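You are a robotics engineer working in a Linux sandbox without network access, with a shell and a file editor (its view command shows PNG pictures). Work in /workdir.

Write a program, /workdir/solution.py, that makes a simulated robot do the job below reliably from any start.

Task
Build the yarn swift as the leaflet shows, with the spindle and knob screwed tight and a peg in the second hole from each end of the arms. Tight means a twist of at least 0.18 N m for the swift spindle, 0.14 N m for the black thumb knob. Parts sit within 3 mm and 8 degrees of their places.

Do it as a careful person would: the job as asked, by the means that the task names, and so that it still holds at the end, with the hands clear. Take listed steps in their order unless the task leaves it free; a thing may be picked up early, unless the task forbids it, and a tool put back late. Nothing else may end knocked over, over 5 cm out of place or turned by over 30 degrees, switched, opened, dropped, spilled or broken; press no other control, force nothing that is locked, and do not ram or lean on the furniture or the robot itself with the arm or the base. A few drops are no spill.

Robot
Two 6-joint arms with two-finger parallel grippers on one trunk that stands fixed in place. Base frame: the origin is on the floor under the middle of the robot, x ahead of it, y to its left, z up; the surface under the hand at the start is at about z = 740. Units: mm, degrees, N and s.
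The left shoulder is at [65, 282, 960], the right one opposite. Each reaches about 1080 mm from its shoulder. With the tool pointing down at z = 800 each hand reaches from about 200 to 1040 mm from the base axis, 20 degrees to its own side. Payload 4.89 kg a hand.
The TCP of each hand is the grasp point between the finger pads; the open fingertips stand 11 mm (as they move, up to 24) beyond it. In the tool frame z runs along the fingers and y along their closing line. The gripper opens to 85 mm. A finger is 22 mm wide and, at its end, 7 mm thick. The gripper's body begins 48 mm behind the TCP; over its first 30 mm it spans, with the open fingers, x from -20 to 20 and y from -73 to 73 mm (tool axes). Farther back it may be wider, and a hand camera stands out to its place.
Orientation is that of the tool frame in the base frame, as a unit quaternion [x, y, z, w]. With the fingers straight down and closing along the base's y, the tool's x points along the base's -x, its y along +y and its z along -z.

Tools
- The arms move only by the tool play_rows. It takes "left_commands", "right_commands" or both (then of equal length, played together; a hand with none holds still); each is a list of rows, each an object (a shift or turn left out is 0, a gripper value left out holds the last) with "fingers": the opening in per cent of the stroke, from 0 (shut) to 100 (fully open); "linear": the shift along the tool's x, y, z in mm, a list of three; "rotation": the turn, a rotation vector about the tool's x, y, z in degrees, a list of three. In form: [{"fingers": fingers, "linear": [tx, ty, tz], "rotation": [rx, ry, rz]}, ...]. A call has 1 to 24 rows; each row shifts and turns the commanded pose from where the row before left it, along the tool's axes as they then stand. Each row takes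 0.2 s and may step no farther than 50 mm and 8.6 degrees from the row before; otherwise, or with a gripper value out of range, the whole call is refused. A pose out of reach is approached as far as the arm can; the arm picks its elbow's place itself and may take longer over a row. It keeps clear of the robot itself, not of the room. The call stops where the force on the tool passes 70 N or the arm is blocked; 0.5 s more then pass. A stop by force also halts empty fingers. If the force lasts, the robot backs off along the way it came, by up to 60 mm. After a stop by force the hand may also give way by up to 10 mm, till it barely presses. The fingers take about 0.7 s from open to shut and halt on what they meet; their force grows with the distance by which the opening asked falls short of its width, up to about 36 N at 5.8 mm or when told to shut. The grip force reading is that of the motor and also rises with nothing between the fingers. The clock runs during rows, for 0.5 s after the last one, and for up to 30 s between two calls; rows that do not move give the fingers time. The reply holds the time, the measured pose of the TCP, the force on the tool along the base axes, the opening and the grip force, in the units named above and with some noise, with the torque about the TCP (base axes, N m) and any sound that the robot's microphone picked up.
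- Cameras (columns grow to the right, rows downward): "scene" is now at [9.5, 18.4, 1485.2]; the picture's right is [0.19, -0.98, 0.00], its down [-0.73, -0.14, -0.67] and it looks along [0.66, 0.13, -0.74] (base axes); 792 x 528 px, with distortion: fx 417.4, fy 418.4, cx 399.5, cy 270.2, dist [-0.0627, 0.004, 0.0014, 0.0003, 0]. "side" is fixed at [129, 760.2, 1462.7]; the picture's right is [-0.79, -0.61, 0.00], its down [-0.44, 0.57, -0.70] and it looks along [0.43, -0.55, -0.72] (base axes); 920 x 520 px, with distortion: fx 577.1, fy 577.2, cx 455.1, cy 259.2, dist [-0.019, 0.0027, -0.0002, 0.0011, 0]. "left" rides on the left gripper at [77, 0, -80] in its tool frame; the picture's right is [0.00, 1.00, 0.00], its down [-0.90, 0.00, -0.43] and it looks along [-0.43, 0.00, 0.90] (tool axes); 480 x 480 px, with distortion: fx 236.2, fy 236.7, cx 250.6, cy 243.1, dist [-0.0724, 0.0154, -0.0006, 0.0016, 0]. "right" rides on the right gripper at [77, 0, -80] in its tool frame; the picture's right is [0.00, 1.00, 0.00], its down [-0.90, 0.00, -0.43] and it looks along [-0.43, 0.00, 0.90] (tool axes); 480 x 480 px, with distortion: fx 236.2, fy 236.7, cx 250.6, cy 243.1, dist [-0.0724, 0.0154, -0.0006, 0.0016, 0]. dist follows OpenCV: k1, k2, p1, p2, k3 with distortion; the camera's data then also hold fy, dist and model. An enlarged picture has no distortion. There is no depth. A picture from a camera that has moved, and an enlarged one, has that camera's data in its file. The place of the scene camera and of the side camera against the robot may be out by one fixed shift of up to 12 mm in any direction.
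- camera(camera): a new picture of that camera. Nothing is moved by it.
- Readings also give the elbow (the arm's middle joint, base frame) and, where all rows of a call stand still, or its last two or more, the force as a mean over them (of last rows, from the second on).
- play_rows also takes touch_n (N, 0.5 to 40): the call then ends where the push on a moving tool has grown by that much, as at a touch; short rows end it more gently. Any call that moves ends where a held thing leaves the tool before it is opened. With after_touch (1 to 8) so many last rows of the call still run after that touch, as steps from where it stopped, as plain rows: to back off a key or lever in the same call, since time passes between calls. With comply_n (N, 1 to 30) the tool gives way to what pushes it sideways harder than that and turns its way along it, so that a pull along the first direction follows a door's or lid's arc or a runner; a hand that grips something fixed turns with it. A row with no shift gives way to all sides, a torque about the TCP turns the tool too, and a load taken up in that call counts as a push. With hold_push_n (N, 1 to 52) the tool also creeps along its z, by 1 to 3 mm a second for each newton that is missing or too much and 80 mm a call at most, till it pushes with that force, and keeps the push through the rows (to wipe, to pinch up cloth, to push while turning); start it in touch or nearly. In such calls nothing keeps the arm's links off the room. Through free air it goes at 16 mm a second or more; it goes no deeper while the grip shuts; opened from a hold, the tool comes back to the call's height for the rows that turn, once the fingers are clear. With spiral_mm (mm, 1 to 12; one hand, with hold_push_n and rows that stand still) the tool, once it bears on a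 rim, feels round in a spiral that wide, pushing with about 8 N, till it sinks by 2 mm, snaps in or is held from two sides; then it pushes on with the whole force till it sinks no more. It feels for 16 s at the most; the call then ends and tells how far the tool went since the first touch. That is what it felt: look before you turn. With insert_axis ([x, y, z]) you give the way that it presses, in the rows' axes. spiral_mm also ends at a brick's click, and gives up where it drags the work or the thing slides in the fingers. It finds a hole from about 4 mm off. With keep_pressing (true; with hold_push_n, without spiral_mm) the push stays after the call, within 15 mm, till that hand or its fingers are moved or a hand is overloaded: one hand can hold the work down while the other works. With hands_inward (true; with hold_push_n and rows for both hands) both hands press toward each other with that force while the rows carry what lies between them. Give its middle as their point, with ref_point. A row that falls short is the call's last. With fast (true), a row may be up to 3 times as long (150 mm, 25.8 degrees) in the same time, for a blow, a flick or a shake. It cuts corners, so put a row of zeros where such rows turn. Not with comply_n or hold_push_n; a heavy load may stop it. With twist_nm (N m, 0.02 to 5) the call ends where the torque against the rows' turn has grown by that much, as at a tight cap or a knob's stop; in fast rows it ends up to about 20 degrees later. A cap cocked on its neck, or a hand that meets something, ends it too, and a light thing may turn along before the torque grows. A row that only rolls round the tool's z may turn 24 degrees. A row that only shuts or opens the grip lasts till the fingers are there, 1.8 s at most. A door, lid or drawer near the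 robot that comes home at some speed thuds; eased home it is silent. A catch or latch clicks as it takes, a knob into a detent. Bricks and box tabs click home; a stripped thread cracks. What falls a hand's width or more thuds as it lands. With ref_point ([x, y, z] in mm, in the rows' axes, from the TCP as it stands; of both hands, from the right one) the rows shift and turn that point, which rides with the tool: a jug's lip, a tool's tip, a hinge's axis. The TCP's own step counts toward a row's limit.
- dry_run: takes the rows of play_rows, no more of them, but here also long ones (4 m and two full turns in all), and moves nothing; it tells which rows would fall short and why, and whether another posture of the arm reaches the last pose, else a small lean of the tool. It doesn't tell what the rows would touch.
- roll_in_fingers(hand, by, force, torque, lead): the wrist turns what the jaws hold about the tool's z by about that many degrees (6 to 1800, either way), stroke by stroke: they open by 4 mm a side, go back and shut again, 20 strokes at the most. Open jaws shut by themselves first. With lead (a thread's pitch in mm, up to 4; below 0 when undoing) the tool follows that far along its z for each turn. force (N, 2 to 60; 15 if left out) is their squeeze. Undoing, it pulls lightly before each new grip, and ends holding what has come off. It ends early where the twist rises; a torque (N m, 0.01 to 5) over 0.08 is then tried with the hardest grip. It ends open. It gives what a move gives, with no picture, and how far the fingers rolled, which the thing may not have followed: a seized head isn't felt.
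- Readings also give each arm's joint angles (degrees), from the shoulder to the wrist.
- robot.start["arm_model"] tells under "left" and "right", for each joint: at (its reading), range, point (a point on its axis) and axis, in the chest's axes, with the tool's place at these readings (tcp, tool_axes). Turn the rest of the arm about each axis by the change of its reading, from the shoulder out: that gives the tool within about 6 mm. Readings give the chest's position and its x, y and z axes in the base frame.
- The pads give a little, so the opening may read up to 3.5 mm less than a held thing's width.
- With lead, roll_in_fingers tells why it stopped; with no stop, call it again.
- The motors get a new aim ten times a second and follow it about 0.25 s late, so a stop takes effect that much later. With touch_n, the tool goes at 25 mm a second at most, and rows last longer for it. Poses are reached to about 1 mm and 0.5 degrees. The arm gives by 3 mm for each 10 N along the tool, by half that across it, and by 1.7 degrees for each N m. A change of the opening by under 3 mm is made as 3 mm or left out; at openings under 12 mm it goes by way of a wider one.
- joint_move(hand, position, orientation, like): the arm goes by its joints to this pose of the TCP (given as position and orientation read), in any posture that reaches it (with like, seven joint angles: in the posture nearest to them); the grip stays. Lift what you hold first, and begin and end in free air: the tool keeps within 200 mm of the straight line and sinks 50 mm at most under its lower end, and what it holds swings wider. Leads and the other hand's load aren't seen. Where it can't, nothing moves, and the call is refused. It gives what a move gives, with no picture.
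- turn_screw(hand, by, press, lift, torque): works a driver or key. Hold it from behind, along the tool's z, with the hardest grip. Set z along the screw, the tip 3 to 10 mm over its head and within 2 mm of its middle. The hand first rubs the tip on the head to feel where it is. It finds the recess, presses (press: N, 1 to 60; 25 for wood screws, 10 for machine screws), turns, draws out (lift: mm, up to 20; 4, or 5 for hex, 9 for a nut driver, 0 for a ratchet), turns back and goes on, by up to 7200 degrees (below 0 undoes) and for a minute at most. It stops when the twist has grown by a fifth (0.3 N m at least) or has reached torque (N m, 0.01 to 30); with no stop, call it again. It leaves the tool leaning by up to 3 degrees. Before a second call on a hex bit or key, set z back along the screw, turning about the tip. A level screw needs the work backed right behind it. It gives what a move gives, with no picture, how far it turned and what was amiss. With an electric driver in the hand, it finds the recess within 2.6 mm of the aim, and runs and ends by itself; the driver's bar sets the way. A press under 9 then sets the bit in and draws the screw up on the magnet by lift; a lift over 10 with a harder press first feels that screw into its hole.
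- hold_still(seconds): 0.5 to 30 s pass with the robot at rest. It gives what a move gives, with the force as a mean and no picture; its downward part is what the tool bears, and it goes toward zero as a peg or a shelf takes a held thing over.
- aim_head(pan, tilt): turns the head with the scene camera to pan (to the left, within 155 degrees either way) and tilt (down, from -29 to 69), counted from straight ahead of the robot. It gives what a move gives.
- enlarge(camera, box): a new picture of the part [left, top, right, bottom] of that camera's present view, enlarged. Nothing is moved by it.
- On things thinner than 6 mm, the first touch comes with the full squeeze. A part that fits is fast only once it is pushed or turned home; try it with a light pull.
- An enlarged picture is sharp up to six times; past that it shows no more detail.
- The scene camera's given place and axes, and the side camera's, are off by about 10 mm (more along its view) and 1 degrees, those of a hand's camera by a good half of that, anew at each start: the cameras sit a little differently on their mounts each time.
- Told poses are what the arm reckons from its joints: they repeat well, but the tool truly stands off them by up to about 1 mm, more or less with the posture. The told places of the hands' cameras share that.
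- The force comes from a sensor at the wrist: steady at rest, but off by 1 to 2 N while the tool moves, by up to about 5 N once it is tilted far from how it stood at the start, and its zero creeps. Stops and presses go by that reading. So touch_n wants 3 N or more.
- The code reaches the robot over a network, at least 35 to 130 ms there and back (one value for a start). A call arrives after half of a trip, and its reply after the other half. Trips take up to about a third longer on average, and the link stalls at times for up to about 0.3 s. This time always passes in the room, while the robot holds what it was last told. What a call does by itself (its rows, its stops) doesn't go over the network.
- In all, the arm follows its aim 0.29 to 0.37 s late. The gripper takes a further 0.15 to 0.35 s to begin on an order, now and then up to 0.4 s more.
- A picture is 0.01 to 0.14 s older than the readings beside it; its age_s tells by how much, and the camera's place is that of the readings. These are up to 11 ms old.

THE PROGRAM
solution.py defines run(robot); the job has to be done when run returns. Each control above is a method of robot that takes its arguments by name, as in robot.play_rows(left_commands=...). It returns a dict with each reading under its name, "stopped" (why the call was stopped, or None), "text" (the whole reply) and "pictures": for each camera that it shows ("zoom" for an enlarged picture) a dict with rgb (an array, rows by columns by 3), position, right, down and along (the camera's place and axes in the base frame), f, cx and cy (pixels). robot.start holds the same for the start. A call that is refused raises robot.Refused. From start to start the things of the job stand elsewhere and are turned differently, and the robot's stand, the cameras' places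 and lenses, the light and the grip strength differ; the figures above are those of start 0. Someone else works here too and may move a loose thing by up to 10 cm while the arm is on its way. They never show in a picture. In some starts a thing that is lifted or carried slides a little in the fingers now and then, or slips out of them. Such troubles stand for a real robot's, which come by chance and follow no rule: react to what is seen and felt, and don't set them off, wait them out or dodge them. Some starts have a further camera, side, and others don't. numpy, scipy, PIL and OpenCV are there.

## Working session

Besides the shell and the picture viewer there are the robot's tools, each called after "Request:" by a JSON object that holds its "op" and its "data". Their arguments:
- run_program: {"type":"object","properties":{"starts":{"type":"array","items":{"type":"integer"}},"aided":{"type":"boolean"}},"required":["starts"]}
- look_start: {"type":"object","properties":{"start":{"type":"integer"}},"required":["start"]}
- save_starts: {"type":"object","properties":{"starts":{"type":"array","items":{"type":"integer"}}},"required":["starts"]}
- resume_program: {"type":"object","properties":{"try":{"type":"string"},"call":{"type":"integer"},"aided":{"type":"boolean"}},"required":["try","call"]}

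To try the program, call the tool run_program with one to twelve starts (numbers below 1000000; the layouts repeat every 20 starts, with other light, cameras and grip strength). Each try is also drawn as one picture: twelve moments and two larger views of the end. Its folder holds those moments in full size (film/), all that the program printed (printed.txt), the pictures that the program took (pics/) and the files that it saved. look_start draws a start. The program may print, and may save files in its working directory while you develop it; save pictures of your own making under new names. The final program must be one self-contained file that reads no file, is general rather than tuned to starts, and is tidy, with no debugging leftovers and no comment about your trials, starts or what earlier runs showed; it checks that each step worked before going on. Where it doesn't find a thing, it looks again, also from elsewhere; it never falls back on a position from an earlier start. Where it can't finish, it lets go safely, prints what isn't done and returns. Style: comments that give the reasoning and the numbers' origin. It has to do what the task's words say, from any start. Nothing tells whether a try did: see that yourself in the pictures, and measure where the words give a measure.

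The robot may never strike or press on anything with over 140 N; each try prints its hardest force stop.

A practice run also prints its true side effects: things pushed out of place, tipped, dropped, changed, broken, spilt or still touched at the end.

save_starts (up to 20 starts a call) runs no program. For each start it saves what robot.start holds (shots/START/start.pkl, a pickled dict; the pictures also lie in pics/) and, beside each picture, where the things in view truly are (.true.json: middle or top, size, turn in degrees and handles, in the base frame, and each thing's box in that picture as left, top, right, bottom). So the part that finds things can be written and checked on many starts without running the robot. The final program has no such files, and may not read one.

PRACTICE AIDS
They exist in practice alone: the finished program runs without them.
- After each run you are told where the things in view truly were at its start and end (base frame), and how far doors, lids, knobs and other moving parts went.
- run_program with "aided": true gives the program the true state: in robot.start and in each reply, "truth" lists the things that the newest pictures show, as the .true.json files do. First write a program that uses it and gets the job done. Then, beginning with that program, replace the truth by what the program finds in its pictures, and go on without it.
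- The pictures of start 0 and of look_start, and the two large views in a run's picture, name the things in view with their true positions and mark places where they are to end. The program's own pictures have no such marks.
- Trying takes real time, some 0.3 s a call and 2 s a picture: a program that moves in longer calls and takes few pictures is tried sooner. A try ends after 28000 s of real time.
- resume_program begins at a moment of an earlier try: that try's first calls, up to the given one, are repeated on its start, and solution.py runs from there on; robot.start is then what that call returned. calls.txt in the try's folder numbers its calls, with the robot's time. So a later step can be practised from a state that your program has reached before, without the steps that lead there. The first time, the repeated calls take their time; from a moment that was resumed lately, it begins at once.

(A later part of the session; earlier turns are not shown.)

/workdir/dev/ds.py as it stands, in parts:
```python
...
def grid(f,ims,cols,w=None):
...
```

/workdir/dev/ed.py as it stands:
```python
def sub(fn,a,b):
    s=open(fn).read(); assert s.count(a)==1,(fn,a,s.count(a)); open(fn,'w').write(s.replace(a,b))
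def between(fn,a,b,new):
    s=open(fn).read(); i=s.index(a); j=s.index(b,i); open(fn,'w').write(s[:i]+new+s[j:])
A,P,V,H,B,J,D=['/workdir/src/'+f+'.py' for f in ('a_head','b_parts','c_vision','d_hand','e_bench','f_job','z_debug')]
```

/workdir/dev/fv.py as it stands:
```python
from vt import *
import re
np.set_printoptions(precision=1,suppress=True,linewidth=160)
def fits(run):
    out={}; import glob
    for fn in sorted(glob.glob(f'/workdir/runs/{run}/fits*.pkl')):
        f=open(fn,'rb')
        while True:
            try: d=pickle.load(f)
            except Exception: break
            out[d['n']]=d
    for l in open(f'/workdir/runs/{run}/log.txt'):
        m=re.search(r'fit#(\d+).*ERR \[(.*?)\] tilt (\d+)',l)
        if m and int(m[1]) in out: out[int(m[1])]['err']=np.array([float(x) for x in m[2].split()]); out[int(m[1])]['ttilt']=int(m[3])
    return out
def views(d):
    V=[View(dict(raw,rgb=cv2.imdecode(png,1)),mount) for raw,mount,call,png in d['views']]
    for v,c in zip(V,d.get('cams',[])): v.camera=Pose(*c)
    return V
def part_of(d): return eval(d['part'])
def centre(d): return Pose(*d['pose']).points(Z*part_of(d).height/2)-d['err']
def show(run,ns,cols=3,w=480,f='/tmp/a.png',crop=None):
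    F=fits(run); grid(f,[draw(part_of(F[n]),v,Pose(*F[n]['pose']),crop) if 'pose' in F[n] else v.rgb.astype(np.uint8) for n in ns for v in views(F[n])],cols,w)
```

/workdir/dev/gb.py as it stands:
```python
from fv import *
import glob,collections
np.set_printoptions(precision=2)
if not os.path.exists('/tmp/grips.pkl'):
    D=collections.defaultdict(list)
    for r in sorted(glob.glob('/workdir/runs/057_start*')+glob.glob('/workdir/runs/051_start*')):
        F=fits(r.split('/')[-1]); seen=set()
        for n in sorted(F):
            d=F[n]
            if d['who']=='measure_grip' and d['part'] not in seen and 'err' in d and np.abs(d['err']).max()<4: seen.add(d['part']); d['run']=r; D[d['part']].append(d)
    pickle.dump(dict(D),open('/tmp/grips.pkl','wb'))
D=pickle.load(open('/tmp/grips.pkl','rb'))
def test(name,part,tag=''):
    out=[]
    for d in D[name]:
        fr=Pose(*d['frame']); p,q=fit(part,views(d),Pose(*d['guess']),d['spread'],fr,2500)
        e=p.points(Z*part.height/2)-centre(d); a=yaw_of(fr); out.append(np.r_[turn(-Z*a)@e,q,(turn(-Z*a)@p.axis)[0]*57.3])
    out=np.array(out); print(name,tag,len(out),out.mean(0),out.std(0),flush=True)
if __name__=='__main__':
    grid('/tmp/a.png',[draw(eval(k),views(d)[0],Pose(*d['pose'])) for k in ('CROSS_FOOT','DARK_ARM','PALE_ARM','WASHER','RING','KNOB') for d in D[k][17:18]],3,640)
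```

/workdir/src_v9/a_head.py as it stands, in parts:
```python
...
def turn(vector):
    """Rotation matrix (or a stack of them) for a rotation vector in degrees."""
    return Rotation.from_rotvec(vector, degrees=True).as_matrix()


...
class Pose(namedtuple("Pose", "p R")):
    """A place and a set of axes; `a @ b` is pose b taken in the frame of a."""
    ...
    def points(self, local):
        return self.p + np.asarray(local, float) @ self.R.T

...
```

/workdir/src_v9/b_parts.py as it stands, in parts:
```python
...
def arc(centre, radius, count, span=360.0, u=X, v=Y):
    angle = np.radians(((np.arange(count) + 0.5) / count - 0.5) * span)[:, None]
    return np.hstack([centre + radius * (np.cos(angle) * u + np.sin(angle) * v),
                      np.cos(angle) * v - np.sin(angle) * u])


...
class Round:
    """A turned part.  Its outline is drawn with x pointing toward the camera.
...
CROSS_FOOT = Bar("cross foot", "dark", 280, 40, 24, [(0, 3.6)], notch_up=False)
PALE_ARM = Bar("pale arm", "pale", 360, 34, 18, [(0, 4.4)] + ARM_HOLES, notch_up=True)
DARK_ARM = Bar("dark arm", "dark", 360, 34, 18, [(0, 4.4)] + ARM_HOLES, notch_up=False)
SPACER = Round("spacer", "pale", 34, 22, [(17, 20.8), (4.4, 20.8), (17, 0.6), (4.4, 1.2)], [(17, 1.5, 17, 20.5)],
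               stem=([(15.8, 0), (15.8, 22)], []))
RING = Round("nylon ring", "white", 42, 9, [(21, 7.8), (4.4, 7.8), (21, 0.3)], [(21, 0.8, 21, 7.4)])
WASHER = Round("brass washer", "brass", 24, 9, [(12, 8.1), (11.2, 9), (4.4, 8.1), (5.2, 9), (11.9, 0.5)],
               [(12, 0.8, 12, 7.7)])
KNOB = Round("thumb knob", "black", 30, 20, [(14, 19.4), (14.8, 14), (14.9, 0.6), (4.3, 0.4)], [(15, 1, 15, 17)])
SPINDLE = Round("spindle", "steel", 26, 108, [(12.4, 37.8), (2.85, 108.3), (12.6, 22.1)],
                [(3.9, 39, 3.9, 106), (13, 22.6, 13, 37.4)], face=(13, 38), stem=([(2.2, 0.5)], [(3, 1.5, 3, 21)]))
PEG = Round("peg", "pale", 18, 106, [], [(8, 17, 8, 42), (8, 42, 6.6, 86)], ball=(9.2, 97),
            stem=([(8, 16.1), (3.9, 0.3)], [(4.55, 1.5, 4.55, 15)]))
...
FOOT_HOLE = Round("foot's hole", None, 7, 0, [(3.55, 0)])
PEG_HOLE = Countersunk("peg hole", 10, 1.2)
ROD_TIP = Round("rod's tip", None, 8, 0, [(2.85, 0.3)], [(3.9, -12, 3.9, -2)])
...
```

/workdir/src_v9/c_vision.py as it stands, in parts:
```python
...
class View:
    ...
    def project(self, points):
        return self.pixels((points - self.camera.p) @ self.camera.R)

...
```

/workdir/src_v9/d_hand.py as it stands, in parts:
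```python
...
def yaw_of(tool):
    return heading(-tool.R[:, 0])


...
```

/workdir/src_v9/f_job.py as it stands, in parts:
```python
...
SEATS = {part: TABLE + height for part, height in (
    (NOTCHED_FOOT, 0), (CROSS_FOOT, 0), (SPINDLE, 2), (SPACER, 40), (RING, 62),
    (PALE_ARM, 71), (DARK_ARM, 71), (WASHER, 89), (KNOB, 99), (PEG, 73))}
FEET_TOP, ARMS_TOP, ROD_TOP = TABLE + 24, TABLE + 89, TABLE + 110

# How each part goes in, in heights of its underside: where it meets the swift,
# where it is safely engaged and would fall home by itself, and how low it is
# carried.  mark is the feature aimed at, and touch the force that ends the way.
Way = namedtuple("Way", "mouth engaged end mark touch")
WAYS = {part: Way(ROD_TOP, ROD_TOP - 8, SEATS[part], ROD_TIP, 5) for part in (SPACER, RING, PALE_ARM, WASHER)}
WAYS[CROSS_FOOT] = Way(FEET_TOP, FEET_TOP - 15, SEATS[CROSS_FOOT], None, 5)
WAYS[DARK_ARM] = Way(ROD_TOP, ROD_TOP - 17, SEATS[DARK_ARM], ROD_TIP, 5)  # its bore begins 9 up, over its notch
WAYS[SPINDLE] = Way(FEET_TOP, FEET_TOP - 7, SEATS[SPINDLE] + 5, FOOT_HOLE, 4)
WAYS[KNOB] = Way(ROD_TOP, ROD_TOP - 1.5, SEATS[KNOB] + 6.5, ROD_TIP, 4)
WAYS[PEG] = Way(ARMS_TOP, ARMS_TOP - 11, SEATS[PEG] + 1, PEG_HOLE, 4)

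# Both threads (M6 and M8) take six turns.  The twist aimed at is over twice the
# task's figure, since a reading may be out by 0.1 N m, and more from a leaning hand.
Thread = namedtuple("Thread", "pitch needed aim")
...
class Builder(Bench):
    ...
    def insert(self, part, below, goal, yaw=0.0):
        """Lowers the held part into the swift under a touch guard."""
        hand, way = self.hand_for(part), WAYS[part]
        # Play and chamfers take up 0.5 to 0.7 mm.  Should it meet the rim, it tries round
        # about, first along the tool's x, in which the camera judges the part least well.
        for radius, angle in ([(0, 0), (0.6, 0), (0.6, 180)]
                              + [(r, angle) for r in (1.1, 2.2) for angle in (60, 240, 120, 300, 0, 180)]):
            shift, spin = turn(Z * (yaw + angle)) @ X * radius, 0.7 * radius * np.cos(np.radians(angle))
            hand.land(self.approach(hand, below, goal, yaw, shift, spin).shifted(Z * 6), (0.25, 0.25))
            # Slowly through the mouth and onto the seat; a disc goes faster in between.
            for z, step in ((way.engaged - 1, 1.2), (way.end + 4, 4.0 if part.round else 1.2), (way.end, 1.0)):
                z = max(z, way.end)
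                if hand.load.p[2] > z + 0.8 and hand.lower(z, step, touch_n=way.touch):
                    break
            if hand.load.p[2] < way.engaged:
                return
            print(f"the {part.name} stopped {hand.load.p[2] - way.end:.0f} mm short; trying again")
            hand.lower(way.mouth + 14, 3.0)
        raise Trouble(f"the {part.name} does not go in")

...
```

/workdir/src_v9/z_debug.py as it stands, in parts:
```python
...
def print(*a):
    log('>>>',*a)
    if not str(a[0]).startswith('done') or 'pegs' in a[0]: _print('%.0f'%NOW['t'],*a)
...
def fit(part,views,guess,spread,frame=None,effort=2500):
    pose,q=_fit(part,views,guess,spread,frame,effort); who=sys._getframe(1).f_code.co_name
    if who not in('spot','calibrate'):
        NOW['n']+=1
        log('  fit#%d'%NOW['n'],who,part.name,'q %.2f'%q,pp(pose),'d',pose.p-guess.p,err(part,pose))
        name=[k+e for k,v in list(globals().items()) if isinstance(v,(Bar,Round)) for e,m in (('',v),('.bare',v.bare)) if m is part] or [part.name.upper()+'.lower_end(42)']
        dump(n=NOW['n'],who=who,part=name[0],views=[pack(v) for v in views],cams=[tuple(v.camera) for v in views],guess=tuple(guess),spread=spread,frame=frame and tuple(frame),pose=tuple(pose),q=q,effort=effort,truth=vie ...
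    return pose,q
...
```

View /tmp/a.png

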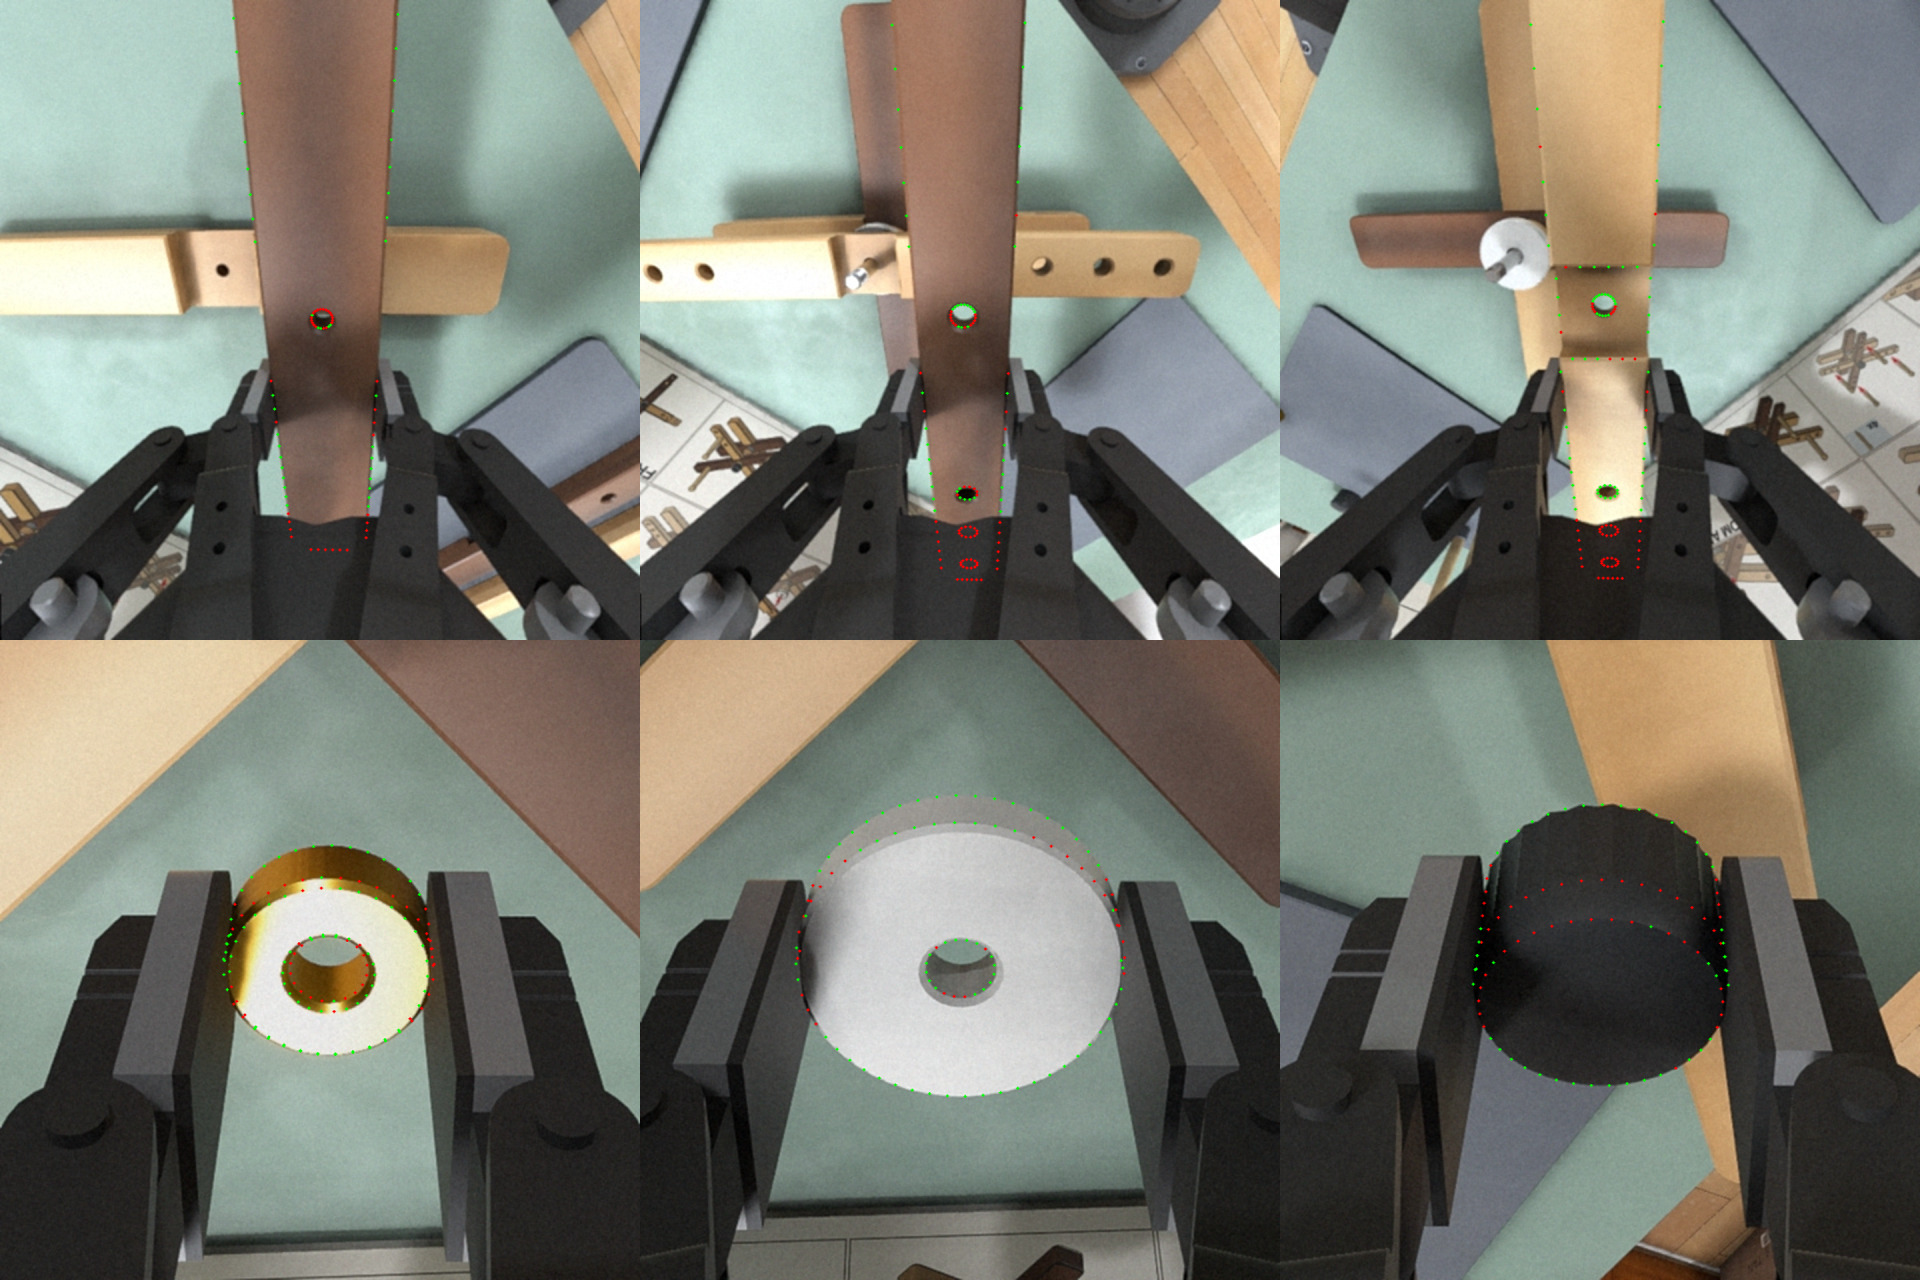

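```bash
cd /workdir/dev; cat > gb2.py <<'EOF'
from gb import *
ims=[]
for k,idx in (('CROSS_FOOT',(1,5,9,13,17,20)),('DARK_ARM',(5,17))):
  for i in idx:
    d=D[k][i]; part=eval(k); v=views(d)[0]; P=Pose(*d['pose']); u,w=v.project(P.points(Z*part.height)); s=10
    x0,y0=int(u)-18,int(w)-18; im=cv2.resize(np.clip(v.rgb[y0:y0+36,x0:x0+36]*1.5,0,255).astype(np.uint8),None,fx=s,fy=s,interpolation=cv2.INTER_CUBIC)
    U,W=v.project(P.points(arc(Z*(part.height-1),part.holes[0][1],24)[:,:3]))
    for a,b in zip(U,W): cv2.circle(im,(int((a-x0+.5)*s),int((b-y0+.5)*s)),2,(0,255,0),-1)
    ims.append(im)
grid('/tmp/a.png',ims,4,300)
EOF
python3 gb2.py
```

```text
(no output)
```

View /tmp/a.png

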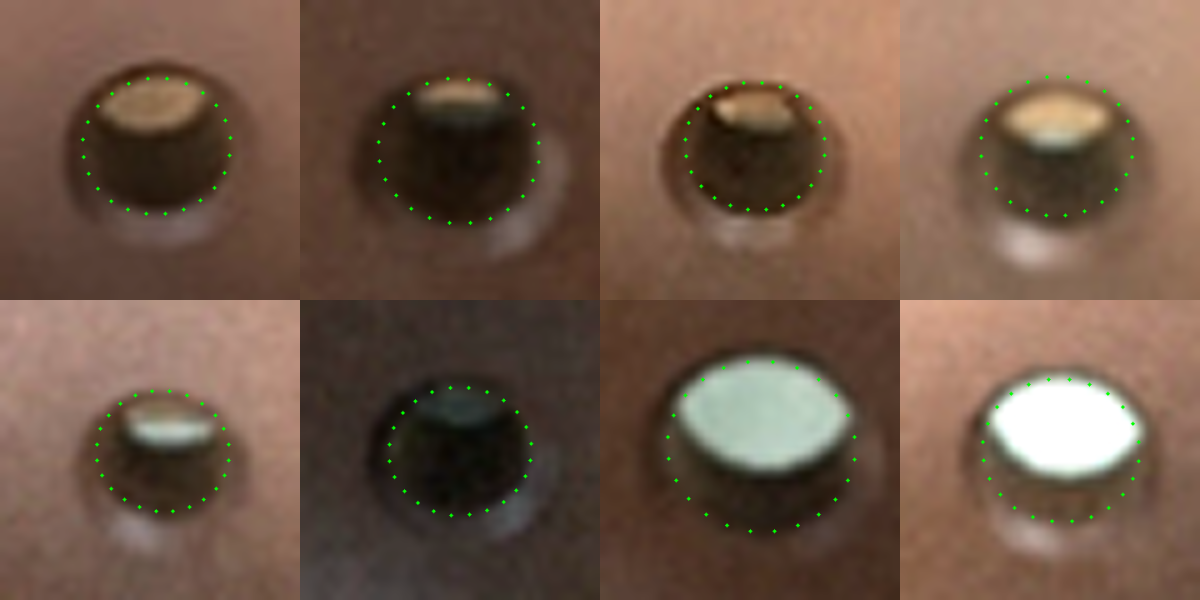

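```bash
cd /workdir/dev; cat > gb3.py <<'EOF'
from gb import *
test('WASHER',WASHER)
test('WASHER',Round("w","brass",24,9,[(11.9,8.1),(11.1,9),(4.4,8.1),(5.3,9),(11.9,0.9)],[(12,1.2,12,7.7)]),'a')
test('WASHER',Round("w","brass",24,9,[(11.9,8),(11,9),(4.4,8),(5.4,9),(11.9,1)],[(12,1.2,12,7.7)]),'b')
test('RING',RING)
test('RING',Round("r","white",42,9,[(20.9,7.8),(19.8,9),(4.4,7.8),(5.5,9),(20.9,1)],[(21,1.3,21,7.4)]),'a')
test('RING',Round("r","white",42,9,[(20.9,8),(4.4,8),(5.4,9),(20.9,0.8)],[(21,1.3,21,7.4)]),'b')
test('KNOB',KNOB)
test('KNOB',Round("k","black",30,20,[(13.9,19.4),(14.7,14),(14.8,0.9),(4.3,0.4)],[(15,1.2,15,17)]),'a')
test('SPACER',SPACER)
EOF
time python3 gb3.py
```

```text
WASHER  24 [ 0.48  0.01 -0.84  0.58 -1.07] [0.56 0.54 0.57 0.02 0.63]
WASHER a 24 [-0.04  0.03 -0.23  0.58 -1.15] [0.54 0.54 0.54 0.01 0.43]
WASHER b 24 [-0.18  0.04 -0.02  0.57 -1.4 ] [0.54 0.53 0.54 0.01 0.38]
RING  24 [ 0.38 -0.18 -0.21  0.61 -0.65] [0.61 0.41 0.53 0.03 0.35]
RING a 24 [-0.66 -0.07  1.04  0.57 -0.51] [0.59 0.41 0.53 0.02 0.32]
RING b 24 [-0.16 -0.14  0.28  0.59 -0.38] [0.6  0.42 0.54 0.03 0.31]
KNOB  24 [ 0.2   0.13 -0.36  0.47 -1.49] [0.95 0.38 1.61 0.03 2.68]
KNOB a 24 [-0.35  0.13 -0.06  0.48 -1.76] [0.76 0.38 0.92 0.03 3.85]
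SPACER  24 [-0.11  0.07  0.32  0.59  0.91] [0.58 0.45 0.63 0.03 1.39]
real	0m44.985s
user	0m43.785s
sys	0m2.131s
```

```bash
cd /workdir/dev; cat > gb4.py <<'EOF'
from gb import *
test('RING',Round("r","white",42,9,[(20.9,7.8),(4.4,7.8),(20.9,0.3)],[(21,0.8,21,7.4)]),'c')
for part in (KNOB,Round("k","black",30,20,[(13.95,19.4),(14.75,14),(14.85,0.7),(4.3,0.4)],[(15,1,15,17)])):
  out=[]
  for d in D['KNOB']:
    fr=Pose(*d['frame']); p,q=fit(part,views(d),Pose(*d['guess']),d['spread'],fr,5000); a=yaw_of(fr); T=turn(-Z*a)
    g=Pose(*d['guess']); out.append(np.r_[T@(p.points(Z*10)-centre(d)),q,(T@p.axis)[0]*57.3,d['ttilt'],T@(g.points(Z*10)-centre(d)),(T@g.axis)[0]*57.3])
  print(np.array(out))
EOF
python3 gb4.py
```

```text
RING c 24 [ 0.04 -0.17  0.25  0.61 -0.63] [0.62 0.42 0.56 0.03 0.35]
[[  0.25   0.08  -0.69   0.44  -1.4    0.     0.02  -0.31  -0.46  -0.21]
 [  0.37  -0.78   0.09   0.45  -0.84   0.     0.09  -0.08  -0.5   -0.08]
 [  0.49  -0.16  -1.1    0.49  -7.87   7.    -2.33  -1.18  -0.5    0.28]
 [  1.     0.34  -1.58   0.48  -0.24   0.    -0.28   0.29  -0.59   0.22]
 [ -1.27   0.41   0.91   0.47  -8.97  10.    -4.16   0.68   1.29  -0.01]
 [  0.92   0.18  -0.79   0.51  -0.79   0.     0.52   0.98  -0.73  -0.31]
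 [ -1.2    0.23   2.02   0.47   0.72  13.   -12.78   1.09  -8.99   0.18]
 [ -2.2    0.17  -1.72   0.38 -16.65  19.   -10.93   1.32  -8.02  -0.07]
 [  0.67   0.2   -1.19   0.48   0.33   2.     0.34  -0.22  -1.42  -0.01]
 [  1.39  -0.66  -1.14   0.47  -1.38   1.     0.56  -0.02  -1.04  -0.03]
 [ -0.86  -0.09   0.12   0.44  -1.25   2.    -0.32   0.67  -0.29   0.09]
 [  1.02   0.27  -1.01   0.47  -0.43   1.    -0.37   0.56   0.64   0.02]
 [  0.43   0.34  -1.4    0.48   0.46   1.    -0.03  -0.52  -0.48  -0.06]
 [  0.22   1.24  -1.86   0.48  -0.55   0.    -0.59   0.06  -0.01   0.07]
 [  0.92   0.53  -0.93   0.49  -0.69   0.    -0.05   0.27   0.19  -0.34]
 [  1.29   0.33  -1.56   0.49  -0.15   0.     0.37   0.52  -0.5    0.21]
 [  0.68   0.04  -1.58   0.5   -0.3    1.     0.46  -0.24  -1.64  -0.25]
 [  0.82   0.23  -0.71   0.47   0.36   1.    -0.23   0.68  -0.29   0.02]
 [  1.14   0.01  -1.27   0.49  -0.43   0.     0.47  -0.41  -0.34  -0.51]
 [  0.26   0.29  -0.96   0.43  -0.89   0.    -1.24  -0.02   0.16   0.09]
 [ -0.48  -0.06   0.09   0.43  -0.92   0.    -1.22  -0.3    0.34  -0.06]
 [ -0.25  -0.15  -0.18   0.48  -0.49   1.    -0.7    0.16   0.26   0.28]
 [ -0.06  -0.08   0.22   0.45  -1.33   1.    -0.54   0.22   0.35  -0.27]
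 [ -0.08   0.05  -0.31   0.44  -0.13   0.     0.27  -0.49   0.27   0.26]]
[[  0.06   0.1   -0.48   0.45  -1.4    0.     0.02  -0.31  -0.46  -0.21]
 [  0.02  -0.76   0.53   0.45  -0.77   0.     0.09  -0.08  -0.5   -0.08]
 [  0.3   -0.18  -0.89   0.49  -7.84   7.    -2.33  -1.18  -0.5    0.28]
 [  0.76   0.37  -1.28   0.48  -0.44   0.    -0.28   0.29  -0.59   0.22]
 [ -1.35   0.38   1.01   0.48  -8.98  10.    -4.16   0.68   1.29  -0.01]
 [  0.66   0.18  -0.53   0.51  -0.85   0.     0.52   0.98  -0.73  -0.31]
 [ -1.34   0.24   2.39   0.47   0.75  13.   -12.78   1.09  -8.99   0.18]
 [ -2.84   0.22   1.05   0.38 -16.25  19.   -10.93   1.32  -8.02  -0.07]
 [  0.45   0.25  -1.04   0.47   0.46   2.     0.34  -0.22  -1.42  -0.01]
 [  1.06  -0.66  -0.87   0.47  -1.29   1.     0.56  -0.02  -1.04  -0.03]
 [ -1.08  -0.05   0.45   0.45  -1.31   2.    -0.32   0.67  -0.29   0.09]
 [  0.75   0.22  -0.67   0.47  -0.27   1.    -0.37   0.56   0.64   0.02]
 [  0.06   0.36  -1.08   0.49   0.44   1.    -0.03  -0.52  -0.48  -0.06]
 [ -0.09   1.26  -1.49   0.49  -0.57   0.    -0.59   0.06  -0.01   0.07]
 [  0.57   0.55  -0.56   0.5   -0.7    0.    -0.05   0.27   0.19  -0.34]
 [  1.06   0.3   -1.29   0.49  -0.24   0.     0.37   0.52  -0.5    0.21]
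 [  0.34   0.05  -1.34   0.5   -0.2    1.     0.46  -0.24  -1.64  -0.25]
 [  0.49   0.22  -0.43   0.48   0.39   1.    -0.23   0.68  -0.29   0.02]
 [  0.9    0.    -1.04   0.5   -0.56   0.     0.47  -0.41  -0.34  -0.51]
 [ -0.02   0.29  -0.65   0.44  -1.16   0.    -1.24  -0.02   0.16   0.09]
 [ -0.8   -0.05   0.46   0.44  -0.85   0.    -1.22  -0.3    0.34  -0.06]
 [ -0.52  -0.16   0.04   0.48  -0.63   1.    -0.7    0.16   0.26   0.28]
 [ -0.35  -0.11   0.55   0.46  -1.29   1.    -0.54   0.22   0.35  -0.27]
 [ -0.41   0.07   0.08   0.45   0.06   0.     0.27  -0.49   0.27   0.26]]
```

```bash
cd /workdir/dev; cat > e32.py <<'EOF'
from ed import *
sub(P,'[(21, 7.8), (4.4, 7.8), (21, 0.3)]','[(20.9, 7.8), (4.4, 7.8), (20.9, 0.3)]')
sub(P,'''[(12, 8.1), (11.2, 9), (4.4, 8.1), (5.2, 9), (11.9, 0.5)],
               [(12, 0.8, 12, 7.7)])''','''[(11.9, 8.1), (11.1, 9), (4.4, 8.1), (5.3, 9), (11.9, 0.9)],
               [(12, 0.8, 12, 7.7)])''')
sub(P,'[(14, 19.4), (14.8, 14), (14.9, 0.6), (4.3, 0.4)]','[(13.9, 19.4), (14.7, 14), (14.8, 0.9), (4.3, 0.4)]')
between(J,'# How each part goes in','# Both threads','''# How each part goes in, in heights of its underside: where it meets the swift,
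# where it is safely engaged and would fall home by itself, and how low it is
# carried.  mark is the feature aimed at, touch the force that ends the way,
# and play the error of aim that gaps and chamfers take up under that force.
Way = namedtuple("Way", "mouth engaged end mark touch play")
WAYS = {part: Way(ROD_TOP, ROD_TOP - 8, SEATS[part], ROD_TIP, 5, 1.1) for part in (SPACER, RING, PALE_ARM, WASHER)}
WAYS[CROSS_FOOT] = Way(FEET_TOP, FEET_TOP - 15, SEATS[CROSS_FOOT], None, 5, 0.6)
WAYS[DARK_ARM] = Way(ROD_TOP, ROD_TOP - 17, SEATS[DARK_ARM], ROD_TIP, 5, 0.6)  # its bore begins 9 up, over its notch
WAYS[SPINDLE] = Way(FEET_TOP, FEET_TOP - 7, SEATS[SPINDLE] + 5, FOOT_HOLE, 4, 0.6)
WAYS[KNOB] = Way(ROD_TOP, ROD_TOP - 1.5, SEATS[KNOB] + 6.5, ROD_TIP, 4, 0.8)
WAYS[PEG] = Way(ARMS_TOP, ARMS_TOP - 11, SEATS[PEG] + 1, PEG_HOLE, 4, 0.45)

''')
sub(J,'''        # Play and chamfers take up 0.5 to 0.7 mm.  Should it meet the rim, it tries round
        # about, first along the tool's x, in which the camera judges the part least well.
        for radius, angle in ([(0, 0), (0.6, 0), (0.6, 180)]
                              + [(r, angle) for r in (1.1, 2.2) for angle in (60, 240, 120, 300, 0, 180)]):
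            shift, spin = turn(Z * (yaw + angle)) @ X * radius, 0.7 * radius * np.cos(np.radians(angle))
''','''        # Should it meet the rim, it tries round about, in steps of its play; first
        # along the tool's x, in which the camera judges the part least well.
        for radius, angle in ([(0, 0), (1, 0), (1, 180)]
                              + [(r, angle) for r in (1.7, 3.4) for angle in (60, 240, 120, 300, 0, 180)]):
            shift, spin = turn(Z * (yaw + angle)) @ X * radius * way.play, 0.4 * radius * np.cos(np.radians(angle))
''')
EOF
python3 e32.py; cd ..;  awk '$1>=600 && $1<=760' runs/057_start174/log.txt | grep -vE "spot|listcomp" | cut -c1-170 | head -50; awk '$1>=1500 && $1<=1560' runs/057_start182/log.txt | grep -vE "listcomp" | cut -c1-170 | tail -14
```

```text
 606.1 c359   fit#66 is_seated pale arm q 0.52 [550.5  52.8 810.4] tilt 1.3 yaw 43.5 d [ 0.7 -0.5 -3.6] | ERR [ 0.6 -0.3 -0.6] tilt 0 dyaw 0.5
 606.1 c359 >>> done: slide on the pale arm
 611.1 c362   survey#67 left [ 596.9  390.7 1140.2]
 615.8 c366   fit#68 measure_bar dark arm q 0.78 [598.2 391.6 746.1] tilt 1.1 yaw 0.2 d [0.8 0.6 1.9] | ERR [ 0.2 -0.6  0.1] tilt 0 dyaw 0.2
 615.8 c366   grasp left dark arm [598.2 391.2 746. ] tilt 0.0 yaw 0.2 tool yaw 0 pitch 0 open 46 room 3.0
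 619.6 c369   fit#69 pick dark arm q 0.81 [598.2 391.7 746. ] tilt 0.0 yaw 0.1 d [0.  0.5 0. ] | ERR [ 0.2 -0.3  0. ] tilt 0 dyaw 0.1
 619.6 c369   fit#70 pick dark arm q 0.81 [598.2 391.7 746. ] tilt 0.0 yaw 0.1 d [0. 0. 0.] | ERR [ 0.2 -0.3  0. ] tilt 0 dyaw 0.1
 629.5 c375   shut w 34.0 [634.2 392.  771. ]
 632.8 c377   STOPPED stopped in row 5 (left hand): the held thing left the tool; the commanded pose is now the measured one
 632.8 c377 >>> the dark arm slipped out of the fingers; starting this step again
 640.6 c383   fit#71 is_seated dark arm q 0.15 [549.7  53.1 821.8] tilt 1.3 yaw 136.0 d [-0.7  0.3  7.8] | ERR [ -53.1 -344.9   75.8] tilt 0 dyaw -47.0
 643.6 c385   fit#72 check pale arm q 0.70 [550.1  52.7 811. ] tilt 0.0 yaw 43.6 d [-0.4 -0.1  0. ] | ERR [ 0.1 -0.3  0. ] tilt 0 dyaw 0.6
 643.6 c385 >>> the dark arm is not in its place
 648.8 c388   survey#73 left [ 634.8  392.8 1070.5]
 654.6 c392   fit#74 measure_bar dark arm q 0.78 [602.3 398.  745.6] tilt 1.1 yaw 2.6 d [0.6 0.8 0. ] | ERR [-0.7 -0.1 -0.4] tilt 0 dyaw -0.4
 654.6 c392   fit#75 measure_bar dark arm q 0.79 [602.3 398.  745.7] tilt 1.1 yaw 2.6 d [0.6 0.9 0.1] | ERR [-0.7 -0.2 -0.3] tilt 0 dyaw -0.4
 654.6 c392   fit#76 measure_bar dark arm q 0.77 [602.2 398.8 745.8] tilt 4.4 yaw 2.5 d [ 0.7 -2.1 -0.6] | ERR [-0.8  0.1 -0.2] tilt 0 dyaw -0.5
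 654.6 c392   fit#77 measure_bar dark arm q 0.67 [602.3 396.3 745.8] tilt 5.6 yaw 2.6 d [ 0.4  2.9 -0.7] | ERR [-0.7 -0.9 -0.3] tilt 0 dyaw -0.4
 654.6 c392   fit#78 measure_bar dark arm q 0.64 [602.5 397.7 763.8] tilt 178.7 yaw 99.1 d [0.8 0.4 0.2] | ERR [-0.6 -0.1 -0.2] tilt 0 dyaw -0.4
 654.6 c392   fit#79 measure_bar dark arm q 0.52 [599.9 403.9 765.5] tilt 76.1 yaw -87.2 d [-1.3 -2.3 10.9] | ERR [-2.6 -2.8 12.6] tilt 0 dyaw -0.3
 654.6 c392   fit#80 measure_bar dark arm q 0.55 [600.  401.4 766.1] tilt 66.2 yaw -87.2 d [-1.3 -3.9 15.4] | ERR [-2.6 -4.8 14.7] tilt 0 dyaw -0.3
 654.6 c392   fit#81 measure_bar dark arm q 0.50 [598.2 410.9 773.1] tilt 112.9 yaw -87.5 d [-3.1  5.5 14.7] | ERR [-4.4  4.6 14.6] tilt 0 dyaw -0.4
 654.6 c392   grasp left dark arm [602.3 397.7 746. ] tilt 0.0 yaw 2.6 tool yaw 3 pitch 0 open 46 room 3.0
 664.7 c395   fit#82 pick dark arm q 0.82 [602.  398.1 746. ] tilt 0.0 yaw 2.5 d [-0.3  0.4  0. ] | ERR [-1.   0.1  0. ] tilt 0 dyaw -0.5
 664.7 c395   fit#83 pick dark arm q 0.82 [602.  398.1 746. ] tilt 0.0 yaw 2.5 d [ 0. -0.  0.] | ERR [-1.   0.1  0. ] tilt 0 dyaw -0.5
 672.0 c399   shut w 34.0 [637.5 399.7 771.6]
 673.9 c400   STOPPED stopped in row 6 (left hand): the held thing left the tool; the commanded pose is now the measured one
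 673.9 c400 >>> the dark arm slipped out of the fingers; starting this step again
 681.6 c405   survey#84 left [ 637.9  400.2 1069.5]
 687.0 c409   fit#85 measure_bar dark arm q 0.78 [603.9 398.6 745.6] tilt 1.6 yaw 2.7 d [0.7 0.7 0.6] | ERR [-0.1 -0.6 -0.4] tilt 0 dyaw -0.3
 687.0 c409   fit#86 measure_bar dark arm q 0.78 [603.8 398.6 745.6] tilt 1.5 yaw 2.7 d [0.7 0.7 0.6] | ERR [-0.2 -0.7 -0.4] tilt 0 dyaw -0.3
 687.0 c409   fit#87 measure_bar dark arm q 0.77 [603.9 399.4 745.7] tilt 5.0 yaw 2.7 d [ 0.9 -2.3 -0.2] | ERR [-0.1 -0.4 -0.4] tilt 0 dyaw -0.3
 687.0 c409   fit#88 measure_bar dark arm q 0.69 [604.  397.  745.6] tilt 5.0 yaw 2.7 d [ 0.6  2.9 -0.2] | ERR [-0.1 -1.3 -0.4] tilt 0 dyaw -0.3
 687.0 c409   fit#89 measure_bar dark arm q 0.64 [604.  398.1 763.7] tilt 178.4 yaw 93.7 d [0.9 0.2 0.8] | ERR [-0.  -0.7 -0.3] tilt 0 dyaw -0.4
 687.0 c409   fit#90 measure_bar dark arm q 0.37 [608.  409.6 768.5] tilt 99.1 yaw -87.4 d [ 5.3  2.7 14.5] | ERR [ 4.4  1.7 12.1] tilt 0 dyaw -0.4
 687.0 c409   fit#91 measure_bar dark arm q 0.54 [601.8 401.8 766. ] tilt 65.7 yaw -87.1 d [-1.  -4.2 15.8] | ERR [-1.8 -5.4 14.7] tilt 0 dyaw -0.2
 687.0 c409   fit#92 measure_bar dark arm q 0.52 [599.7 411.4 773.2] tilt 113.5 yaw -87.4 d [-3.   5.4 15.4] | ERR [-3.9  4.2 14.6] tilt 0 dyaw -0.3
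 687.0 c409   grasp left dark arm [603.8 398.1 746. ] tilt 0.0 yaw 2.7 tool yaw 3 pitch 0 open 46 room 3.0
 696.8 c412   fit#93 pick dark arm q 0.82 [603.8 398.5 746. ] tilt 0.0 yaw 2.6 d [-0.1  0.4  0. ] | ERR [-0.2 -0.5  0. ] tilt 0 dyaw -0.4
 696.8 c412   fit#94 pick dark arm q 0.82 [603.8 398.5 746. ] tilt 0.0 yaw 2.6 d [-0. -0.  0.] | ERR [-0.2 -0.5  0. ] tilt 0 dyaw -0.4
 704.1 c416   shut w 34.0 [639.2 400.3 771.8]
 705.5 c417   STOPPED stopped in row 5 (left hand): the held thing left the tool; the commanded pose is now the measured one
 705.5 c417 >>> the dark arm slipped out of the fingers; starting this step again
 713.2 c422   survey#95 left [ 639.8  400.2 1069.7]
 719.1 c426   fit#96 measure_bar dark arm q 0.77 [603.8 398.7 745.8] tilt 1.6 yaw 2.7 d [0.4 1.1 0.5] | ERR [-0.1 -0.6 -0.2] tilt 0 dyaw -0.3
 719.1 c426   fit#97 measure_bar dark arm q 0.77 [603.8 398.7 745.8] tilt 1.6 yaw 2.7 d [0.4 1.6 0.5] | ERR [-0.1 -0.6 -0.2] tilt 0 dyaw -0.3
 719.1 c426   fit#98 measure_bar dark arm q 0.77 [603.8 398.9 745.8] tilt 2.3 yaw 2.7 d [ 0.6 -2.1 -0.1] | ERR [-0.1 -0.5 -0.2] tilt 0 dyaw -0.3
 719.1 c426   fit#99 measure_bar dark arm q 0.62 [604.  396.2 745.7] tilt 7.7 yaw 2.9 d [ 0.4  2.8 -0.6] | ERR [-0.1 -1.6 -0.4] tilt 0 dyaw -0.1
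 719.1 c426   fit#100 measure_bar dark arm q 0.64 [604.  398.2 763.9] tilt 178.2 yaw 95.9 d [0.7 0.2 0.6] | ERR [ 0.  -0.5 -0.1] tilt 0 dyaw -0.3
 719.1 c426   fit#101 measure_bar dark arm q 0.53 [601.2 404.4 765.5] tilt 76.0 yaw -87.1 d [-1.8 -2.1 11.6] | ERR [-2.4 -3.3 12.7] tilt 0 dyaw -0.2
1529.3 c961        r {'touch_n': 4} STOP p [ 625.7 -117.5  772. ] yaw 90.3 F [ 1.2  0.5 -1.3] Tz 0.03 w 15.3
1537.4 c966     spot peg 800 ['0.57@532,14', '0.46@531,-28', '0.29@531,40', '0.26@679,208', '0.21@690,237']
1537.4 c966   survey#231 right [ 625.4 -116.8 1070.7]
1537.4 c966     spot peg lying ['0.48@530,25', '0.46@529,13', '0.46@624,-110', '0.38@625,-125', '0.37@530,43']
1542.6 c970   fit#232 measure_tall peg q 0.18 [522.3  21.2 746.4] tilt 0.0 yaw 0.0 d [-9.7  7.2 -0.6] | ERR [-8.7 -4.8 51.4] tilt 89
1542.6 c970   fit#233 measure_tall peg q 0.37 [537.3  14.3 749.5] tilt 11.2 yaw 0.3 d [15.  -6.9  3.1] | ERR [-3.6 -8.8 53.4] tilt 89
1542.6 c970   grasp right peg [537.3  14.3 749.5] tilt 11.2 yaw 0.3 tool yaw 1 pitch -27 open 33.5 room 7.8
1546.7 c973   fit#234 pick peg q 0.08 [537.   12.4 749.5] tilt 11.2 yaw 0.3 d [-0.3 -1.9  0. ] | ERR [ -3.9 -10.7  53.4] tilt 89
1546.7 c973 >>> the peg is no longer where it was seen; starting this step again
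1554.0 c978     spot peg 800 ['0.55@532,13', '0.47@531,-27', '0.30@532,39', '0.25@679,208', '0.21@689,235']
1554.0 c978   survey#235 right [ 625.1 -118.8 1070.1]
1554.0 c978     spot peg lying ['0.48@530,24', '0.47@530,13', '0.45@624,-110', '0.39@625,-125', '0.37@530,43']
1559.7 c982   fit#236 measure_tall peg q 0.14 [529.1  18.2 742.6] tilt 0.0 yaw 0.0 d [-3.2  5.1 -4.4] | ERR [-1.9 -7.8 47.6] tilt 89
1559.7 c982   fit#237 measure_tall peg q 0.26 [547.9  43.4 746.6] tilt 19.4 yaw -1.6 d [18.7 25.1  4.1] | ERR [ 5.4  4.  48.6] tilt 89
```

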